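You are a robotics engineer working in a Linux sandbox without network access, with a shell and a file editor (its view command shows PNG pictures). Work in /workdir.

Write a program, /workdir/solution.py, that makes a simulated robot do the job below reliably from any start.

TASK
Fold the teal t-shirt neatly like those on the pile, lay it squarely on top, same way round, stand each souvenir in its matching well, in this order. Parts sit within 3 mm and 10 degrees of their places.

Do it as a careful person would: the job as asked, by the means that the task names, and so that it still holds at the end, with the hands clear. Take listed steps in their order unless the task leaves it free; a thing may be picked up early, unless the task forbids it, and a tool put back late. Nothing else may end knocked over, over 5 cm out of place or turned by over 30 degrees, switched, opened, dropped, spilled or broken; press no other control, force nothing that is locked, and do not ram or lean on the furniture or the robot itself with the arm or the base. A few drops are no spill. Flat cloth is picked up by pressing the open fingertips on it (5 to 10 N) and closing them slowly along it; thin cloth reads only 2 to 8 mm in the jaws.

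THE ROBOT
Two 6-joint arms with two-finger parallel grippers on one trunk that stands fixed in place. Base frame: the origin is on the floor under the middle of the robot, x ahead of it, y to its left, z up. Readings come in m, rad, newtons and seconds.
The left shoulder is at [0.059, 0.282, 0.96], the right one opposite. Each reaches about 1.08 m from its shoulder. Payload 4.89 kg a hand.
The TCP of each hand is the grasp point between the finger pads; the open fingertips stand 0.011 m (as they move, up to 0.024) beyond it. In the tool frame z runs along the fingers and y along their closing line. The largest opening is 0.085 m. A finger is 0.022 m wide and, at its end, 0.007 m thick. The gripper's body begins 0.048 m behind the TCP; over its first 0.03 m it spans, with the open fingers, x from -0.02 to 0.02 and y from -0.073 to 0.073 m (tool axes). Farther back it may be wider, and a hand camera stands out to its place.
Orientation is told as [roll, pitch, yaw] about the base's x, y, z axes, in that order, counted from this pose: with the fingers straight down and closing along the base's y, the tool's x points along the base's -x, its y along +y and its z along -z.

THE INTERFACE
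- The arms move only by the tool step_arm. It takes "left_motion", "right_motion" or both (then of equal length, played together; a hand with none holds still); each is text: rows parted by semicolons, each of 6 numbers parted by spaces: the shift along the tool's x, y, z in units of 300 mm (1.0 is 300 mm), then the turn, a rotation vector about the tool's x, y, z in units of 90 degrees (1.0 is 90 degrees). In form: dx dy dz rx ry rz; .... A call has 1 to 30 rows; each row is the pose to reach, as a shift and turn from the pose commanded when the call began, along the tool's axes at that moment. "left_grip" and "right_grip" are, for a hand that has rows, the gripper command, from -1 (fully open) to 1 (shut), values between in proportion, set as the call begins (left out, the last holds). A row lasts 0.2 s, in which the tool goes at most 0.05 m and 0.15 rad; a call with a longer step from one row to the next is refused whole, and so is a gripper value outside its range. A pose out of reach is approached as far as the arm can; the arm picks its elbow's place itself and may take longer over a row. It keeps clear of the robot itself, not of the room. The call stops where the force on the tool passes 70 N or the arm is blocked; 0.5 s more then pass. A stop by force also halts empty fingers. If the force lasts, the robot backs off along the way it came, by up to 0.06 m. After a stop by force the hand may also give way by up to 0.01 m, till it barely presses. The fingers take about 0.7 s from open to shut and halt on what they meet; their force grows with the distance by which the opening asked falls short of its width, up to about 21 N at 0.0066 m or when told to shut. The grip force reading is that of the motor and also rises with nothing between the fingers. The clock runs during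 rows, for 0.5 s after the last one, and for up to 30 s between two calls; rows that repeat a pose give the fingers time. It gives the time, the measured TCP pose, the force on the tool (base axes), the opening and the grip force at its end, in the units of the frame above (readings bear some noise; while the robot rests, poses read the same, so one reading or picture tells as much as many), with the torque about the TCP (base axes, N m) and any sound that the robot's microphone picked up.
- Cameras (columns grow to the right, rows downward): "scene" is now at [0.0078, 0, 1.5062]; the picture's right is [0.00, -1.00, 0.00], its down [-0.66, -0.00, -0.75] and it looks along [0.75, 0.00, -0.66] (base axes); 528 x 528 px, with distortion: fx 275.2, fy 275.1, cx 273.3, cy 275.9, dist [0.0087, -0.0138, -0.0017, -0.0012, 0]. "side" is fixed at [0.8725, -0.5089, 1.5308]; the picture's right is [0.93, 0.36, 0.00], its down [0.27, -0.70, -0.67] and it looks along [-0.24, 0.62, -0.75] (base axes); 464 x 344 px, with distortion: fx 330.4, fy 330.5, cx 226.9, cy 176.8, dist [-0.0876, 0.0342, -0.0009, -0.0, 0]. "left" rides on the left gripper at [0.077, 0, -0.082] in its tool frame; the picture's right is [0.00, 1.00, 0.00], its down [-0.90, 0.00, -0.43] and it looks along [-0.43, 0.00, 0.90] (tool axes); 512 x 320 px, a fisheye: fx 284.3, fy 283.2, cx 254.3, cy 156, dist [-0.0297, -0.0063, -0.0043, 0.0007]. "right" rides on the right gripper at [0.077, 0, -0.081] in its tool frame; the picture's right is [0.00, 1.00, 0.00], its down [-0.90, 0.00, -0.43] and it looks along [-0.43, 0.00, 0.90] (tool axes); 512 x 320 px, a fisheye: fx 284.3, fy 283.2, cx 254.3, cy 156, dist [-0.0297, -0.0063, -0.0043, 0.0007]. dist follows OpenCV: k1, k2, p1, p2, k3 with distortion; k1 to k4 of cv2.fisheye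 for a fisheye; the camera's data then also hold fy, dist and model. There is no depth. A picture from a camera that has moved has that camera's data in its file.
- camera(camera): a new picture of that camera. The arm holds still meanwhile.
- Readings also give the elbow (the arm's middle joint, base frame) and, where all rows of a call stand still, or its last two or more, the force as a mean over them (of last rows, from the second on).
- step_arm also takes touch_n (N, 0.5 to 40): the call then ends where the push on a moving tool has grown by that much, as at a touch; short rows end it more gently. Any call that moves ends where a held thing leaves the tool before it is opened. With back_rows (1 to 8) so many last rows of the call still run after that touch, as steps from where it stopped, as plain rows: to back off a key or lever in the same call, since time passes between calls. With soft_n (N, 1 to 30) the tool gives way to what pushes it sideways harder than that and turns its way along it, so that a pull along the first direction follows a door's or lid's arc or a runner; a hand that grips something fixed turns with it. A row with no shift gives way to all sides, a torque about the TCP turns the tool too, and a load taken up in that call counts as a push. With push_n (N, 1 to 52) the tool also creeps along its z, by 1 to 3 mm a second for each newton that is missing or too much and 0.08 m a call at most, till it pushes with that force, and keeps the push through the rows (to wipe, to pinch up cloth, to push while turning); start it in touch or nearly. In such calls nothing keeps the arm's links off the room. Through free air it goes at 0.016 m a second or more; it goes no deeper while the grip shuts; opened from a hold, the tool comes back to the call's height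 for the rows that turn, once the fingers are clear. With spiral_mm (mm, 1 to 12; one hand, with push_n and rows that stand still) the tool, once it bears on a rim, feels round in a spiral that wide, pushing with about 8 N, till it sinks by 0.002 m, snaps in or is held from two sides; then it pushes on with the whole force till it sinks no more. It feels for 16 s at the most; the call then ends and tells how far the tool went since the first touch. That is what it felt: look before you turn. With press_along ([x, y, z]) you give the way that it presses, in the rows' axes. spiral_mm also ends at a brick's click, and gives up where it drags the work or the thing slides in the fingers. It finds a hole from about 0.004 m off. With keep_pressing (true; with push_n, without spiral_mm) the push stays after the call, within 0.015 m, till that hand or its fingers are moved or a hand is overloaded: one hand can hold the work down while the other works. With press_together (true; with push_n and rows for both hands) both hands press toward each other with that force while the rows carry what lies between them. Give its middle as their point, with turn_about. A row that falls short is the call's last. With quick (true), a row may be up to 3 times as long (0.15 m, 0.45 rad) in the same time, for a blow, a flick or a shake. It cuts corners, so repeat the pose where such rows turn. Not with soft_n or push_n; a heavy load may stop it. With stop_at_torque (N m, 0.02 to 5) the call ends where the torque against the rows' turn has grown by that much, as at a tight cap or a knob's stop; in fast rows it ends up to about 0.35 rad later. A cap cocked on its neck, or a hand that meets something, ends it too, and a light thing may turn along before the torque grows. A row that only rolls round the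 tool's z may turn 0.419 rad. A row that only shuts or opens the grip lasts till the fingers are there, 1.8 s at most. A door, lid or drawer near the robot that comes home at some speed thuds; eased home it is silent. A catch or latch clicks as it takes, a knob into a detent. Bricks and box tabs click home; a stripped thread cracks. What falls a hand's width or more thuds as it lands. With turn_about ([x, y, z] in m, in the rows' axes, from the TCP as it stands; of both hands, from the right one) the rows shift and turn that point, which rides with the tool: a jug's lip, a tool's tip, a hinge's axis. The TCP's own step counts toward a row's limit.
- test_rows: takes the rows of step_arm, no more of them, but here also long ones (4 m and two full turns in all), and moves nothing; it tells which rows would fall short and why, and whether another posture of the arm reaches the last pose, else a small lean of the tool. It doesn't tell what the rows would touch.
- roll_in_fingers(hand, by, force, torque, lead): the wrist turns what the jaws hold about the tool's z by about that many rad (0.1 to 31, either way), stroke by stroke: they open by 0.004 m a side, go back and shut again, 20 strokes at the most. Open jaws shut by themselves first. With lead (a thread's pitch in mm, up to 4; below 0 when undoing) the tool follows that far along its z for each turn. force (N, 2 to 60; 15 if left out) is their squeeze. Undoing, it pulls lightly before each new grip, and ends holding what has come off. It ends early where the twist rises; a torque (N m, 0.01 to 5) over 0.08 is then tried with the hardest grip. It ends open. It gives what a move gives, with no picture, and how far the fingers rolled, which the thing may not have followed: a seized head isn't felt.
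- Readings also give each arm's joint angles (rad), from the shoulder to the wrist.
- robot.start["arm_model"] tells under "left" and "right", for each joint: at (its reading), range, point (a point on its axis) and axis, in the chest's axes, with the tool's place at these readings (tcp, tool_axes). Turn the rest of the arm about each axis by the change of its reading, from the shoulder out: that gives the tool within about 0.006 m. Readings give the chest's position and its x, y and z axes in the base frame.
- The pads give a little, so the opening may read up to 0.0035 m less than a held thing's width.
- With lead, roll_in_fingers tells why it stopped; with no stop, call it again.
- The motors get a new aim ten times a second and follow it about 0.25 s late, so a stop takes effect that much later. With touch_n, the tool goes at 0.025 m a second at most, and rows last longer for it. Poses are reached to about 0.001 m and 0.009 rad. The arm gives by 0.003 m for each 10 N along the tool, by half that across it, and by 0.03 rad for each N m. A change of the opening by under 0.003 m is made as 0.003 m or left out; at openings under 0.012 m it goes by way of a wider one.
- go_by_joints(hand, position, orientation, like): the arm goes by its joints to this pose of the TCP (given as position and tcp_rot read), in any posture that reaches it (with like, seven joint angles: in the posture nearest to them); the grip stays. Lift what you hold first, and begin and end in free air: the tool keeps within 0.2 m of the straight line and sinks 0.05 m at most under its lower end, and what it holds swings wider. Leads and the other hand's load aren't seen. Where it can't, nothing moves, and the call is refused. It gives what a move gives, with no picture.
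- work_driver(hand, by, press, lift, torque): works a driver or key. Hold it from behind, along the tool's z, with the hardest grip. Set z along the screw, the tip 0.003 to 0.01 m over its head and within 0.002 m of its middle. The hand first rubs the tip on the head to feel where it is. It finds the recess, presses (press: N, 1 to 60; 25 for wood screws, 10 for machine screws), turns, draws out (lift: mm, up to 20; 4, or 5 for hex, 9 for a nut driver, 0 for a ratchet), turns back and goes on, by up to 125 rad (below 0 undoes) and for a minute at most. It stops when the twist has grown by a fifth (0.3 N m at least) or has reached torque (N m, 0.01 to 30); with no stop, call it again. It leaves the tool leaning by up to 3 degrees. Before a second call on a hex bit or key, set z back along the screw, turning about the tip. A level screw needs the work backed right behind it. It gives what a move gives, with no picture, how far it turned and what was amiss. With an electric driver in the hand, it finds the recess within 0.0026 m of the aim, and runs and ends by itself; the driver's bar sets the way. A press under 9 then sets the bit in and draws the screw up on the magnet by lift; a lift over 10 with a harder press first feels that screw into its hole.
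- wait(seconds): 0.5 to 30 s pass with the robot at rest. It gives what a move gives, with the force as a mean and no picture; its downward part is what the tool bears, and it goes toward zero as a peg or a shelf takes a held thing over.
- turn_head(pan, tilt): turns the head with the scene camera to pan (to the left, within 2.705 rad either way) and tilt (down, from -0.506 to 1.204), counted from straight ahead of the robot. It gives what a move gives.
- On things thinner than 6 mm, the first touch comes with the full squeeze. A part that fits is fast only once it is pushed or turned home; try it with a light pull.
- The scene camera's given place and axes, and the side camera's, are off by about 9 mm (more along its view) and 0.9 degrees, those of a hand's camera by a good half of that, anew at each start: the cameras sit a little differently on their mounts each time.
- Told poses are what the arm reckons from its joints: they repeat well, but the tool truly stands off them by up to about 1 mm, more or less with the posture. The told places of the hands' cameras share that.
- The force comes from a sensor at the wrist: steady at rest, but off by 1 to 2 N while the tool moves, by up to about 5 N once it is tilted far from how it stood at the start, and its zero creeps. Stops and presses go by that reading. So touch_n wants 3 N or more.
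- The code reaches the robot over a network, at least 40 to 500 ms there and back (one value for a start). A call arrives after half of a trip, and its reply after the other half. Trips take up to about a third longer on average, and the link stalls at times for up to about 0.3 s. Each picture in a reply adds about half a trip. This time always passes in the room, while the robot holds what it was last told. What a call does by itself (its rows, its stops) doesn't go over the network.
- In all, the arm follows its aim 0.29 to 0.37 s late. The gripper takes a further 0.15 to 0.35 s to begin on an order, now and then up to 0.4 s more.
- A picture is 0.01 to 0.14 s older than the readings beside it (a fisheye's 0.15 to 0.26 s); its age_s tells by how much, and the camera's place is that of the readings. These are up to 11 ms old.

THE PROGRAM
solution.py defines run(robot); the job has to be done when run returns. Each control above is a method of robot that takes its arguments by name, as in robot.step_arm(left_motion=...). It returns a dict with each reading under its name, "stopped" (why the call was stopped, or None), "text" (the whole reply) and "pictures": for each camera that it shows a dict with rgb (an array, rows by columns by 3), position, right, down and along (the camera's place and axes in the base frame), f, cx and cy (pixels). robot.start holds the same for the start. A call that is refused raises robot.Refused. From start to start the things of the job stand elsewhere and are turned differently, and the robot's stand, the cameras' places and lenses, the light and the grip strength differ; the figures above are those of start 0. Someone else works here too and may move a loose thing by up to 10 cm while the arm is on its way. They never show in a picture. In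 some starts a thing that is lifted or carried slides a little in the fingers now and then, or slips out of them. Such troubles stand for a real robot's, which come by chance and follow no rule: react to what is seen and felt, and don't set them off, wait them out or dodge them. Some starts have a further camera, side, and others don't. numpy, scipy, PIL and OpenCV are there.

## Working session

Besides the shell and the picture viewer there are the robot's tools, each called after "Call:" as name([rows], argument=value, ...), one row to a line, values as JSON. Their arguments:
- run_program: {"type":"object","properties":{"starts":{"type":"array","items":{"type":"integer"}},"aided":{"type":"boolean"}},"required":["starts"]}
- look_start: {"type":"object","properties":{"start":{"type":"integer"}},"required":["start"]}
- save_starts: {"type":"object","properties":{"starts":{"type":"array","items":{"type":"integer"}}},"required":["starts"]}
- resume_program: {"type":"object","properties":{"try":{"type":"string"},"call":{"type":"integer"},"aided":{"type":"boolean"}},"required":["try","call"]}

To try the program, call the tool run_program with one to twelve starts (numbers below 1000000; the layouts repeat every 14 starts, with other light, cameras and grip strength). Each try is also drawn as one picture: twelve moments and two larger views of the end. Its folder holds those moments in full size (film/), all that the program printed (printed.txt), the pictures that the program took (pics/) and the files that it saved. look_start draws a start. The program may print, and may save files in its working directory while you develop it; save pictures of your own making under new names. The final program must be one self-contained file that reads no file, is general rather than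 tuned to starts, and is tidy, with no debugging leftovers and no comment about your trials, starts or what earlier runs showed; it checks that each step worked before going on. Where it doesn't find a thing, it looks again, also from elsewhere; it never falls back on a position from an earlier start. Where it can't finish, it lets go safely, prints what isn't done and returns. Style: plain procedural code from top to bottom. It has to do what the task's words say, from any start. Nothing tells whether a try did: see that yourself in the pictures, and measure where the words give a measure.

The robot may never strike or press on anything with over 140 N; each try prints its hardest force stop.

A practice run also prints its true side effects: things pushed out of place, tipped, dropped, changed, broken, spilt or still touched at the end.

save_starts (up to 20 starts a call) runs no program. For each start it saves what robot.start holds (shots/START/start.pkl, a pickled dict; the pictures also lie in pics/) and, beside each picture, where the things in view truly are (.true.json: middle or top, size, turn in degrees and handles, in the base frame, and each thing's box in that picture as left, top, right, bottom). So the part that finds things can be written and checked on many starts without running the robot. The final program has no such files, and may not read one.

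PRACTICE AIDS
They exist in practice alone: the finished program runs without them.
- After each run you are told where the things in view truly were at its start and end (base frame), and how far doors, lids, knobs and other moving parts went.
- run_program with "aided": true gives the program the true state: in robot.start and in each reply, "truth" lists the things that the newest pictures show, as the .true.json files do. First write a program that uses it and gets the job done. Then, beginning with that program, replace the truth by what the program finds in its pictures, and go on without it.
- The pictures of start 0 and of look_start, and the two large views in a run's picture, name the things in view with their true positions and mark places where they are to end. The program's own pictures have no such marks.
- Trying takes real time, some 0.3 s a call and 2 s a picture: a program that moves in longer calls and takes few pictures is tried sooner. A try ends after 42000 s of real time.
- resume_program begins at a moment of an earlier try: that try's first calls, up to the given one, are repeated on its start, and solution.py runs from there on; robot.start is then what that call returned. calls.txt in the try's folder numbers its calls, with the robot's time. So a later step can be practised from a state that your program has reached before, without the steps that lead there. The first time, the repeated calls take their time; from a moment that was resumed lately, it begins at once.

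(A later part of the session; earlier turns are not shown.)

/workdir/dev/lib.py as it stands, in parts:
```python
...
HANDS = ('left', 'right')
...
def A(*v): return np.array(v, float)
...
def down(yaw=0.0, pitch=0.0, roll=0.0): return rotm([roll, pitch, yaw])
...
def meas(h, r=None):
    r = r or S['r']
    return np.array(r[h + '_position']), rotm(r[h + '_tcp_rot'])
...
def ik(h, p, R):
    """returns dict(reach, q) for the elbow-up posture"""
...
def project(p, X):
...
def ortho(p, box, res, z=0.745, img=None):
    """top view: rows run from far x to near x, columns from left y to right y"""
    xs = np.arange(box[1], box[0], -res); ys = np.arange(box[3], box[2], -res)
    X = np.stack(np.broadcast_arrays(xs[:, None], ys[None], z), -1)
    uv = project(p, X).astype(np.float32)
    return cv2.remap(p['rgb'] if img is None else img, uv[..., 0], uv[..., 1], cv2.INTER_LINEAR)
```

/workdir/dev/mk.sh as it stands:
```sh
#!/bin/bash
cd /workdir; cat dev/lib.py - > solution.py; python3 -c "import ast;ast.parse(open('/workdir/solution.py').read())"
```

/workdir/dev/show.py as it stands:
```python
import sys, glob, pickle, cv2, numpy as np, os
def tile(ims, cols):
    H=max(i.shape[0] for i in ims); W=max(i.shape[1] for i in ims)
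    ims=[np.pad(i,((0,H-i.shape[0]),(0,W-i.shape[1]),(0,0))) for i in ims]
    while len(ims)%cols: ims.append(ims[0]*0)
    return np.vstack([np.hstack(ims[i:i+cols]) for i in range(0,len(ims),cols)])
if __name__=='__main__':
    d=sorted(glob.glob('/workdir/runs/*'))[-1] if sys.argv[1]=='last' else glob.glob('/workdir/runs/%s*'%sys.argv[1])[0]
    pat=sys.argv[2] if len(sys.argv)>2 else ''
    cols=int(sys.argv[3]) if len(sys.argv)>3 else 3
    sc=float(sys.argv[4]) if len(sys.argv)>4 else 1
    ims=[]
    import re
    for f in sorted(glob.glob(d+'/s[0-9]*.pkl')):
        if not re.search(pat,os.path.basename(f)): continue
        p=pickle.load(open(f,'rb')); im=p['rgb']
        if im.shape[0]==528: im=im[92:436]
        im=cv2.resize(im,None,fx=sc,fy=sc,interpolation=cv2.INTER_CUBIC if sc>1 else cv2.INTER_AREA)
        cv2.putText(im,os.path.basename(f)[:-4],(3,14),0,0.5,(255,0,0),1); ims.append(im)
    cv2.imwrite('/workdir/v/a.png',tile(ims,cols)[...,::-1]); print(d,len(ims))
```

View /workdir/v/a.png

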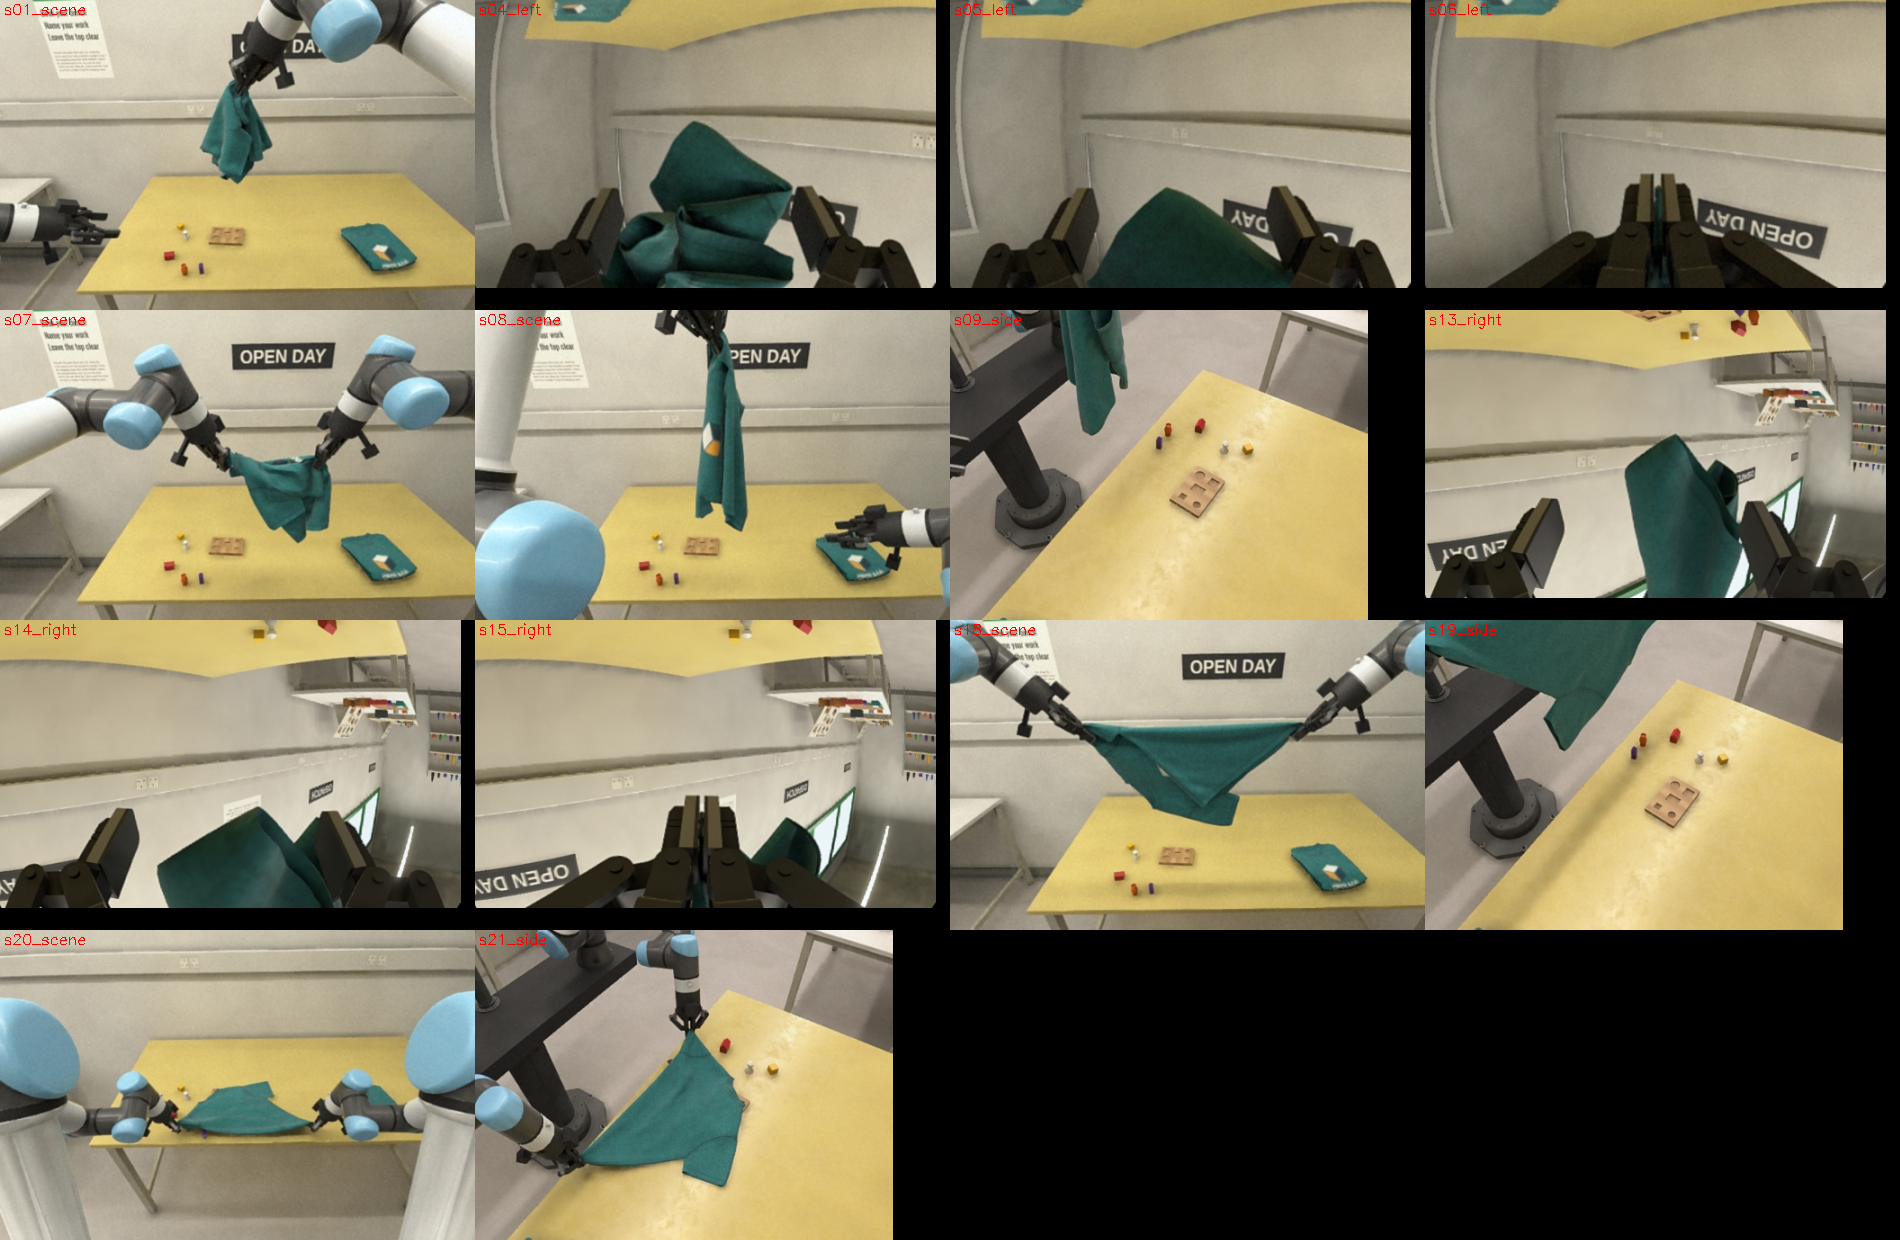

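```bash
cd /workdir; python3 - <<'EOF'
import sys; sys.path.insert(0,'/workdir/dev')
from lib import *
from show import tile
ims=[]
for r in ('005_start11','005_start12'):
    for n in ('s08_scene','s10_right','s13_right','s18_scene','s19_side','s21_side'):
        p=pickle.load(open(f'runs/{r}/{n}.pkl','rb')); im=p['rgb']
        if 'scene' in n: im=cv2.resize(im[90:350,100:440],None,fx=1.5,fy=1.5,interpolation=cv2.INTER_CUBIC)
        ims.append(im)
cv2.imwrite('v/a.png',tile(ims,3)[...,::-1])
p=pickle.load(open(f'runs/005_start8/s21_side.pkl','rb'))
cv2.imwrite('v/b.png',ortho(p,(0.5,1.0,-0.35,0.35),0.001,0.748)[...,::-1])
EOF
```

```text
(no output)
```

View /workdir/v/a.png

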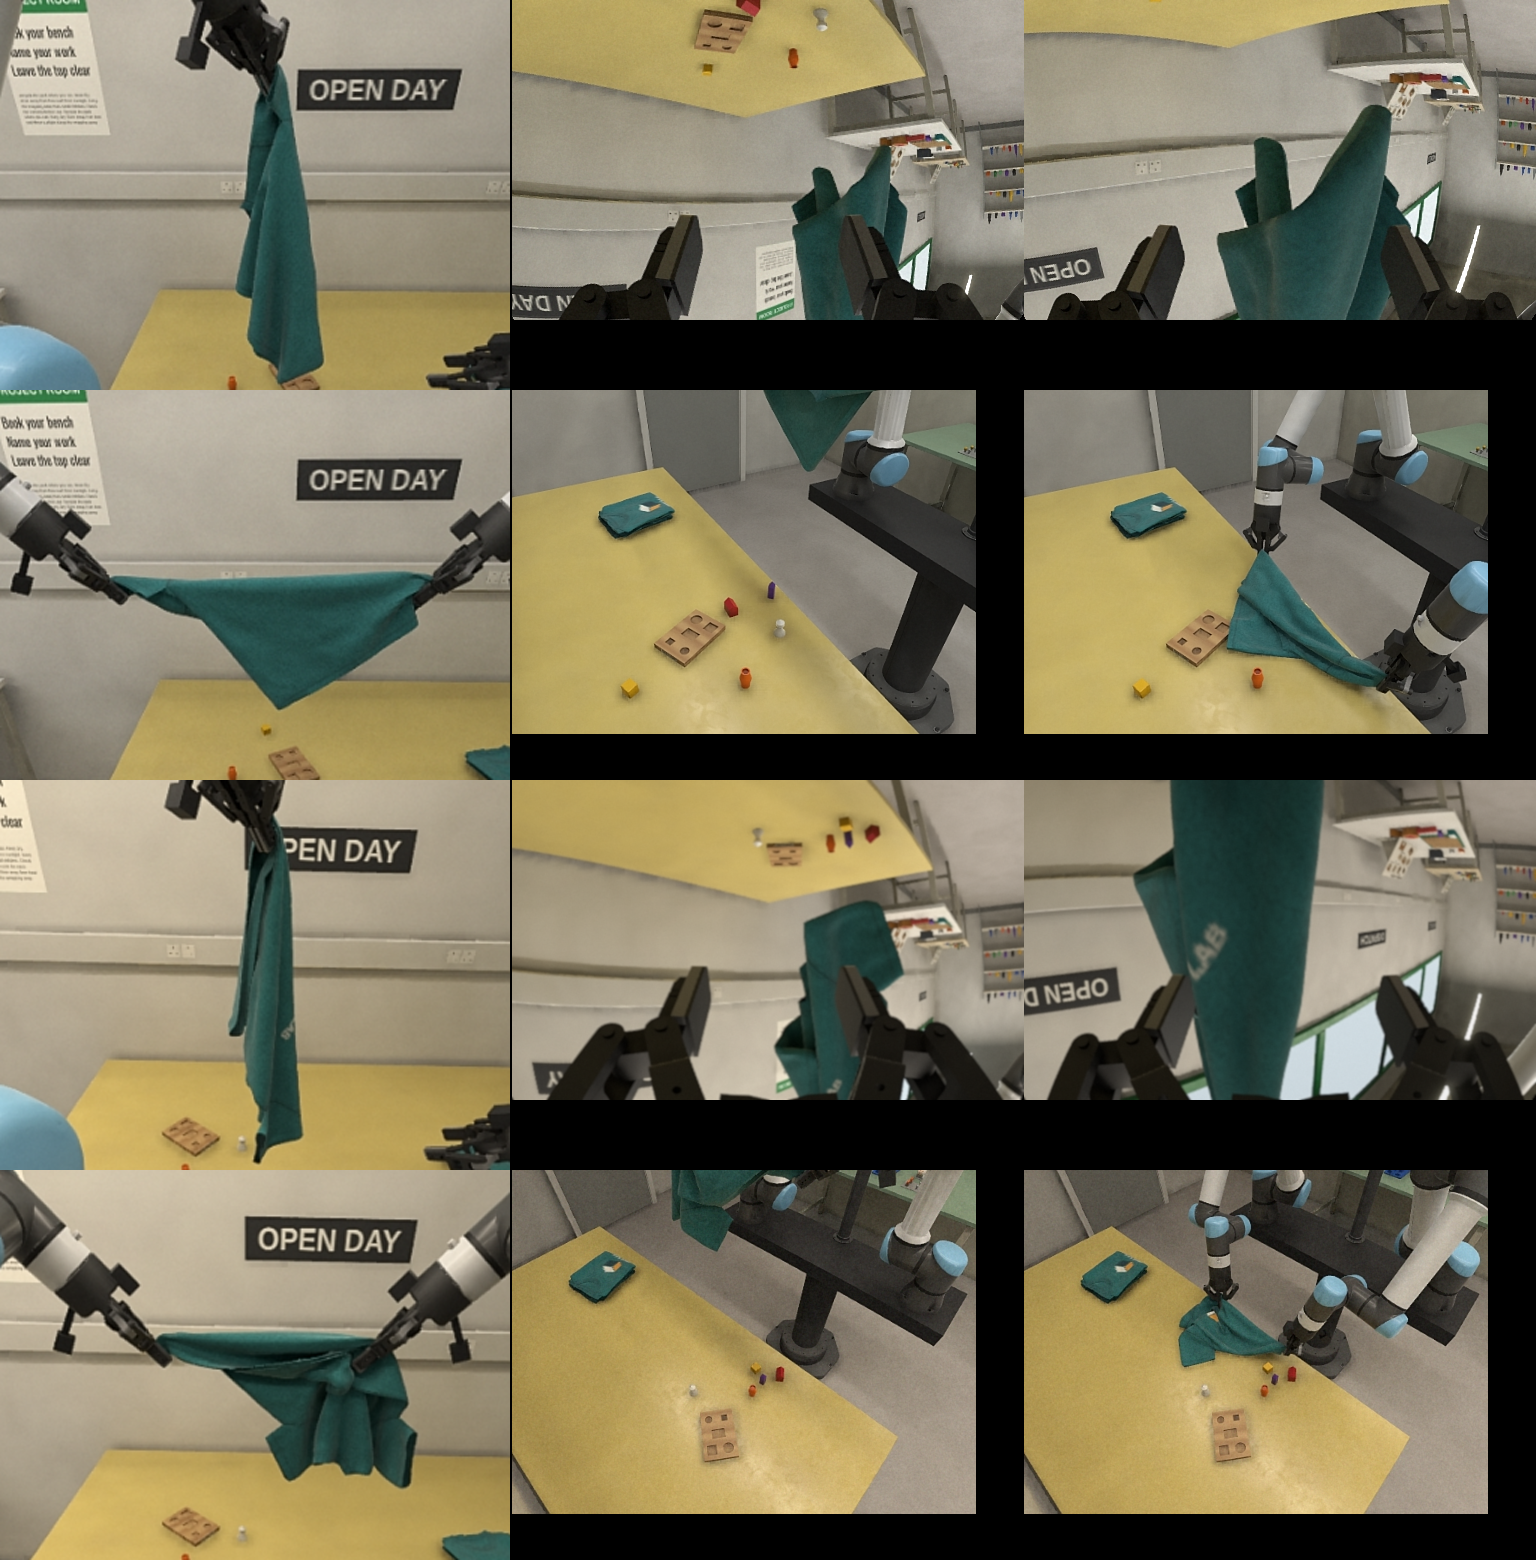

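View /workdir/v/b.png

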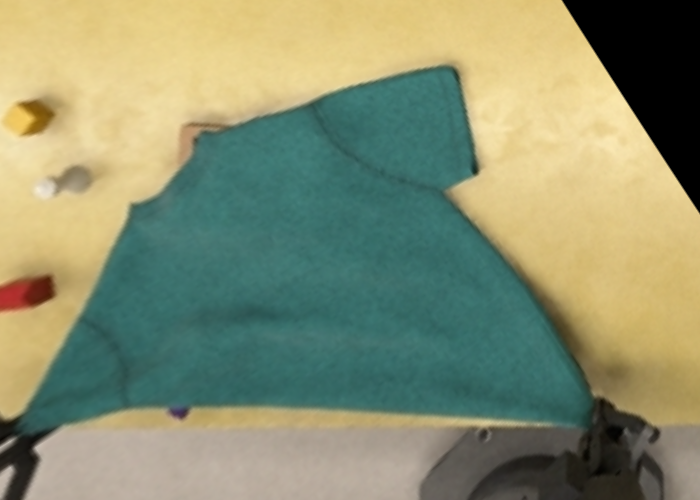

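```bash
cd /workdir
python3 - <<'EOF'
import sys; sys.path.insert(0,'/workdir/dev')
from lib import *
r=pickle.load(open('runs/003_start8/stand.pkl','rb')); p=r['pictures']['left']
c=A(0.823,0.086,0.754); a=np.radians(-4); ex=A(np.cos(a),np.sin(a),0); ey=A(-np.sin(a),np.cos(a),0)
u=np.arange(-0.09,0.09,0.0002); v=np.arange(-0.065,0.065,0.0002)
X=c+u[None,:,None]*ey+v[:,None,None]*ex
uv=project(p,X).astype(np.float32)
im=cv2.remap(p['rgb'],uv[...,0],uv[...,1],cv2.INTER_CUBIC)
for k in range(-8,9):
    cv2.line(im,(450+50*k,0),(450+50*k,650),(0,0,255) if k==0 else (200,200,200),1); cv2.line(im,(0,325+50*k),(900,325+50*k),(0,0,255) if k==0 else (200,200,200),1)
cv2.imwrite('v/a.png',im[...,::-1])
EOF
```

```text
(no output)
```

View /workdir/v/a.png

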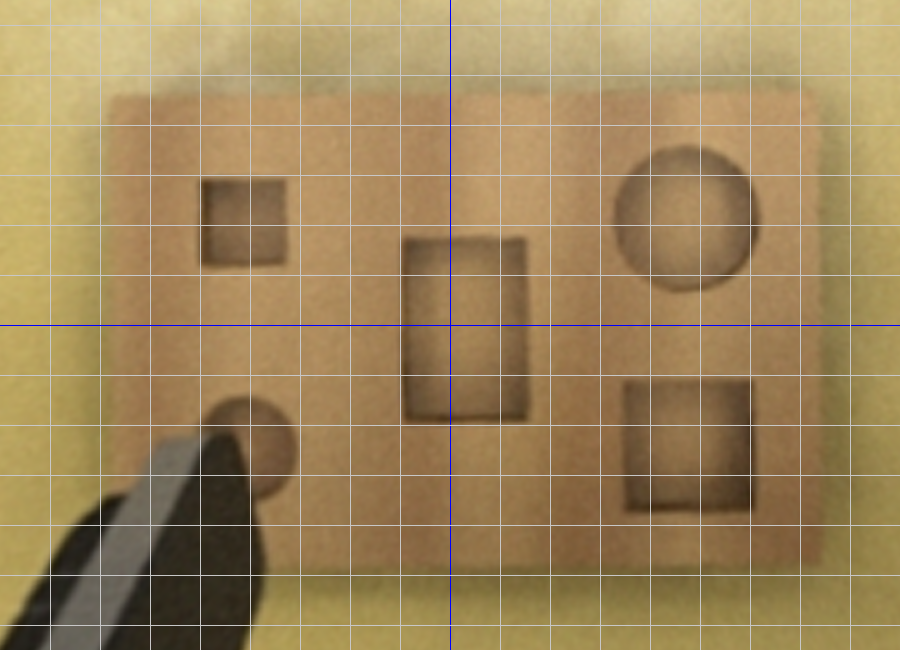

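```bash
cd /workdir
python3 - <<'EOF'
import sys,json; sys.path.insert(0,'/workdir/dev')
from lib import *
for s in range(14):
    st=pickle.load(open(f'shots/{s}/start.pkl','rb'))
    for c in ('scene','right','left'):
        p=st['pictures'][c]; im=p['rgb'].astype(float)
        f=im.reshape(-1,3); sat=(f.max(1)-f.min(1))/(f.max(1)+1)
        grey=np.median(f[(sat<0.3)&(f.max(1)>80)],0)
        T={t['name']:t for t in json.load(open(f'shots/{s}/pics/000_scene.true.json'))['things']}
        def col(X,r=2):
            u,v=project(p,A(*X)).round().astype(int)
            if not(r<=u<im.shape[1]-r and r<=v<im.shape[0]-r): return None
            return np.median(im[v-r:v+r+1,u-r:u+r+1].reshape(-1,3),0).astype(int).tolist()
        hsv=cv2.cvtColor(p['rgb'],cv2.COLOR_RGB2HSV).reshape(-1,3)
        te=np.median(f[(hsv[:,0]>75)&(hsv[:,0]<95)&(hsv[:,1]>100)],0) if c!='left' else None
        cap=np.median(f[(hsv[:,0]>90)&(hsv[:,0]<110)&(hsv[:,1]>60)&(hsv[:,2]>130)],0) if c=='scene' else None
        ye=np.median(f[(hsv[:,0]>18)&(hsv[:,0]<35)&(hsv[:,1]>90)],0)
        if c!='left' and s%2==0: print(s,c,'grey',grey,'teal',te,'cap',cap,'table',ye)
EOF
```

```text
0 scene grey [158. 145. 127.] teal [50. 90. 83.] cap [119. 152. 164.] table [183. 155.  85.]
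0 right grey [128. 115.  99.] teal [47. 89. 83.] cap None table [184. 158.  88.]
2 scene grey [158. 152. 140.] teal [48. 91. 89.] cap [117. 157. 178.] table [188. 167. 100.]
2 right grey [144. 133. 119.] teal [ 53. 102. 100.] cap None table [210. 186. 111.]
4 scene grey [175. 165. 146.] teal [ 55. 102.  95.] cap [105. 142. 154.] table [207. 180. 102.]
4 right grey [144. 130. 112.] teal [52. 99. 93.] cap None table [205. 176. 100.]
6 scene grey [154. 151. 141.] teal [48. 91. 90.] cap [ 90. 129. 147.] table [171. 155.  92.]
6 right grey [120. 114. 103.] teal [45. 90. 89.] cap None table [175. 157.  94.]
8 scene grey [175. 169. 151.] teal [ 57. 107. 101.] cap [130. 176. 194.] table [204. 181. 105.]
8 right grey [141. 135. 118.] teal [46. 94. 89.] cap None table [185. 165.  95.]
10 scene grey [170. 168. 147.] teal [ 62. 118. 107.] cap [140. 193. 207.] table [220. 199. 112.]
10 right grey [156. 154. 136.] teal [ 58. 118. 111.] cap None table [216. 200. 117.]
12 scene grey [155. 146. 127.] teal [50. 92. 84.] cap [118. 156. 167.] table [183. 158.  88.]
12 right grey [141. 130. 113.] teal [ 55. 105.  99.] cap None table [213. 187. 106.]
```

```bash
cd /workdir; python3 - <<'EOF'
import sys,json; sys.path.insert(0,'/workdir/dev')
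from lib import *
st=pickle.load(open('runs/005_start8/s08_scene.pkl','rb'))['state']
for h in HANDS: print(ik(h,*meas(h,st)), st[h+'_joint angles'], st[h+'_tcp_rot'])
print(ik('left',A(0.6,0,1.55),down(-0.7,-0.7)))
EOF
cat runs/005_start8/calls.txt | head -24 | tr '\n' ';'
```

```text
(np.float64(0.8169696351582195), array([ 0.38365879,  0.54781302,  0.0172574 ,  1.22773751,  1.36597814,
       -0.25009788])) [0.384, 0.548, 0.0, 0.017, 1.229, 1.367, -0.25] [-0.004, -0.689, -0.703]
(np.float64(0.2921591301798532), array([-0.55425757, -0.47411628,  2.41447728,  2.27346312,  0.60101744,
       -1.17358567])) [-0.555, -0.475, 0.0, 2.414, 2.272, 0.6, -1.175] [0.0, -1.007, 0.796]
(np.float64(0.8337950117955562), array([ 0.39313427,  0.54619786,  0.        ,  1.22272946,  1.37494638,
       -0.23777471]))
1 3.4 s step_arm;2 5.7 s step_arm;3 8.6 s step_arm;4 13.3 s step_arm;5 14.6 s turn_head;6 14.6 s camera;7 14.7 s camera;8 16.8 s step_arm;9 16.9 s camera;10 17.0 s camera;11 18.6 s step_arm;12 18.6 s camera;13 21.6 s step_arm;14 21.7 s camera;15 23.8 s step_arm;16 23.9 s camera;17 25.5 s step_arm;18 27.7 s step_arm;19 27.8 s camera;20 27.9 s camera;21 28.0 s camera;22 28.1 s camera;23 29.4 s step_arm;24 29.5 s camera;
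```

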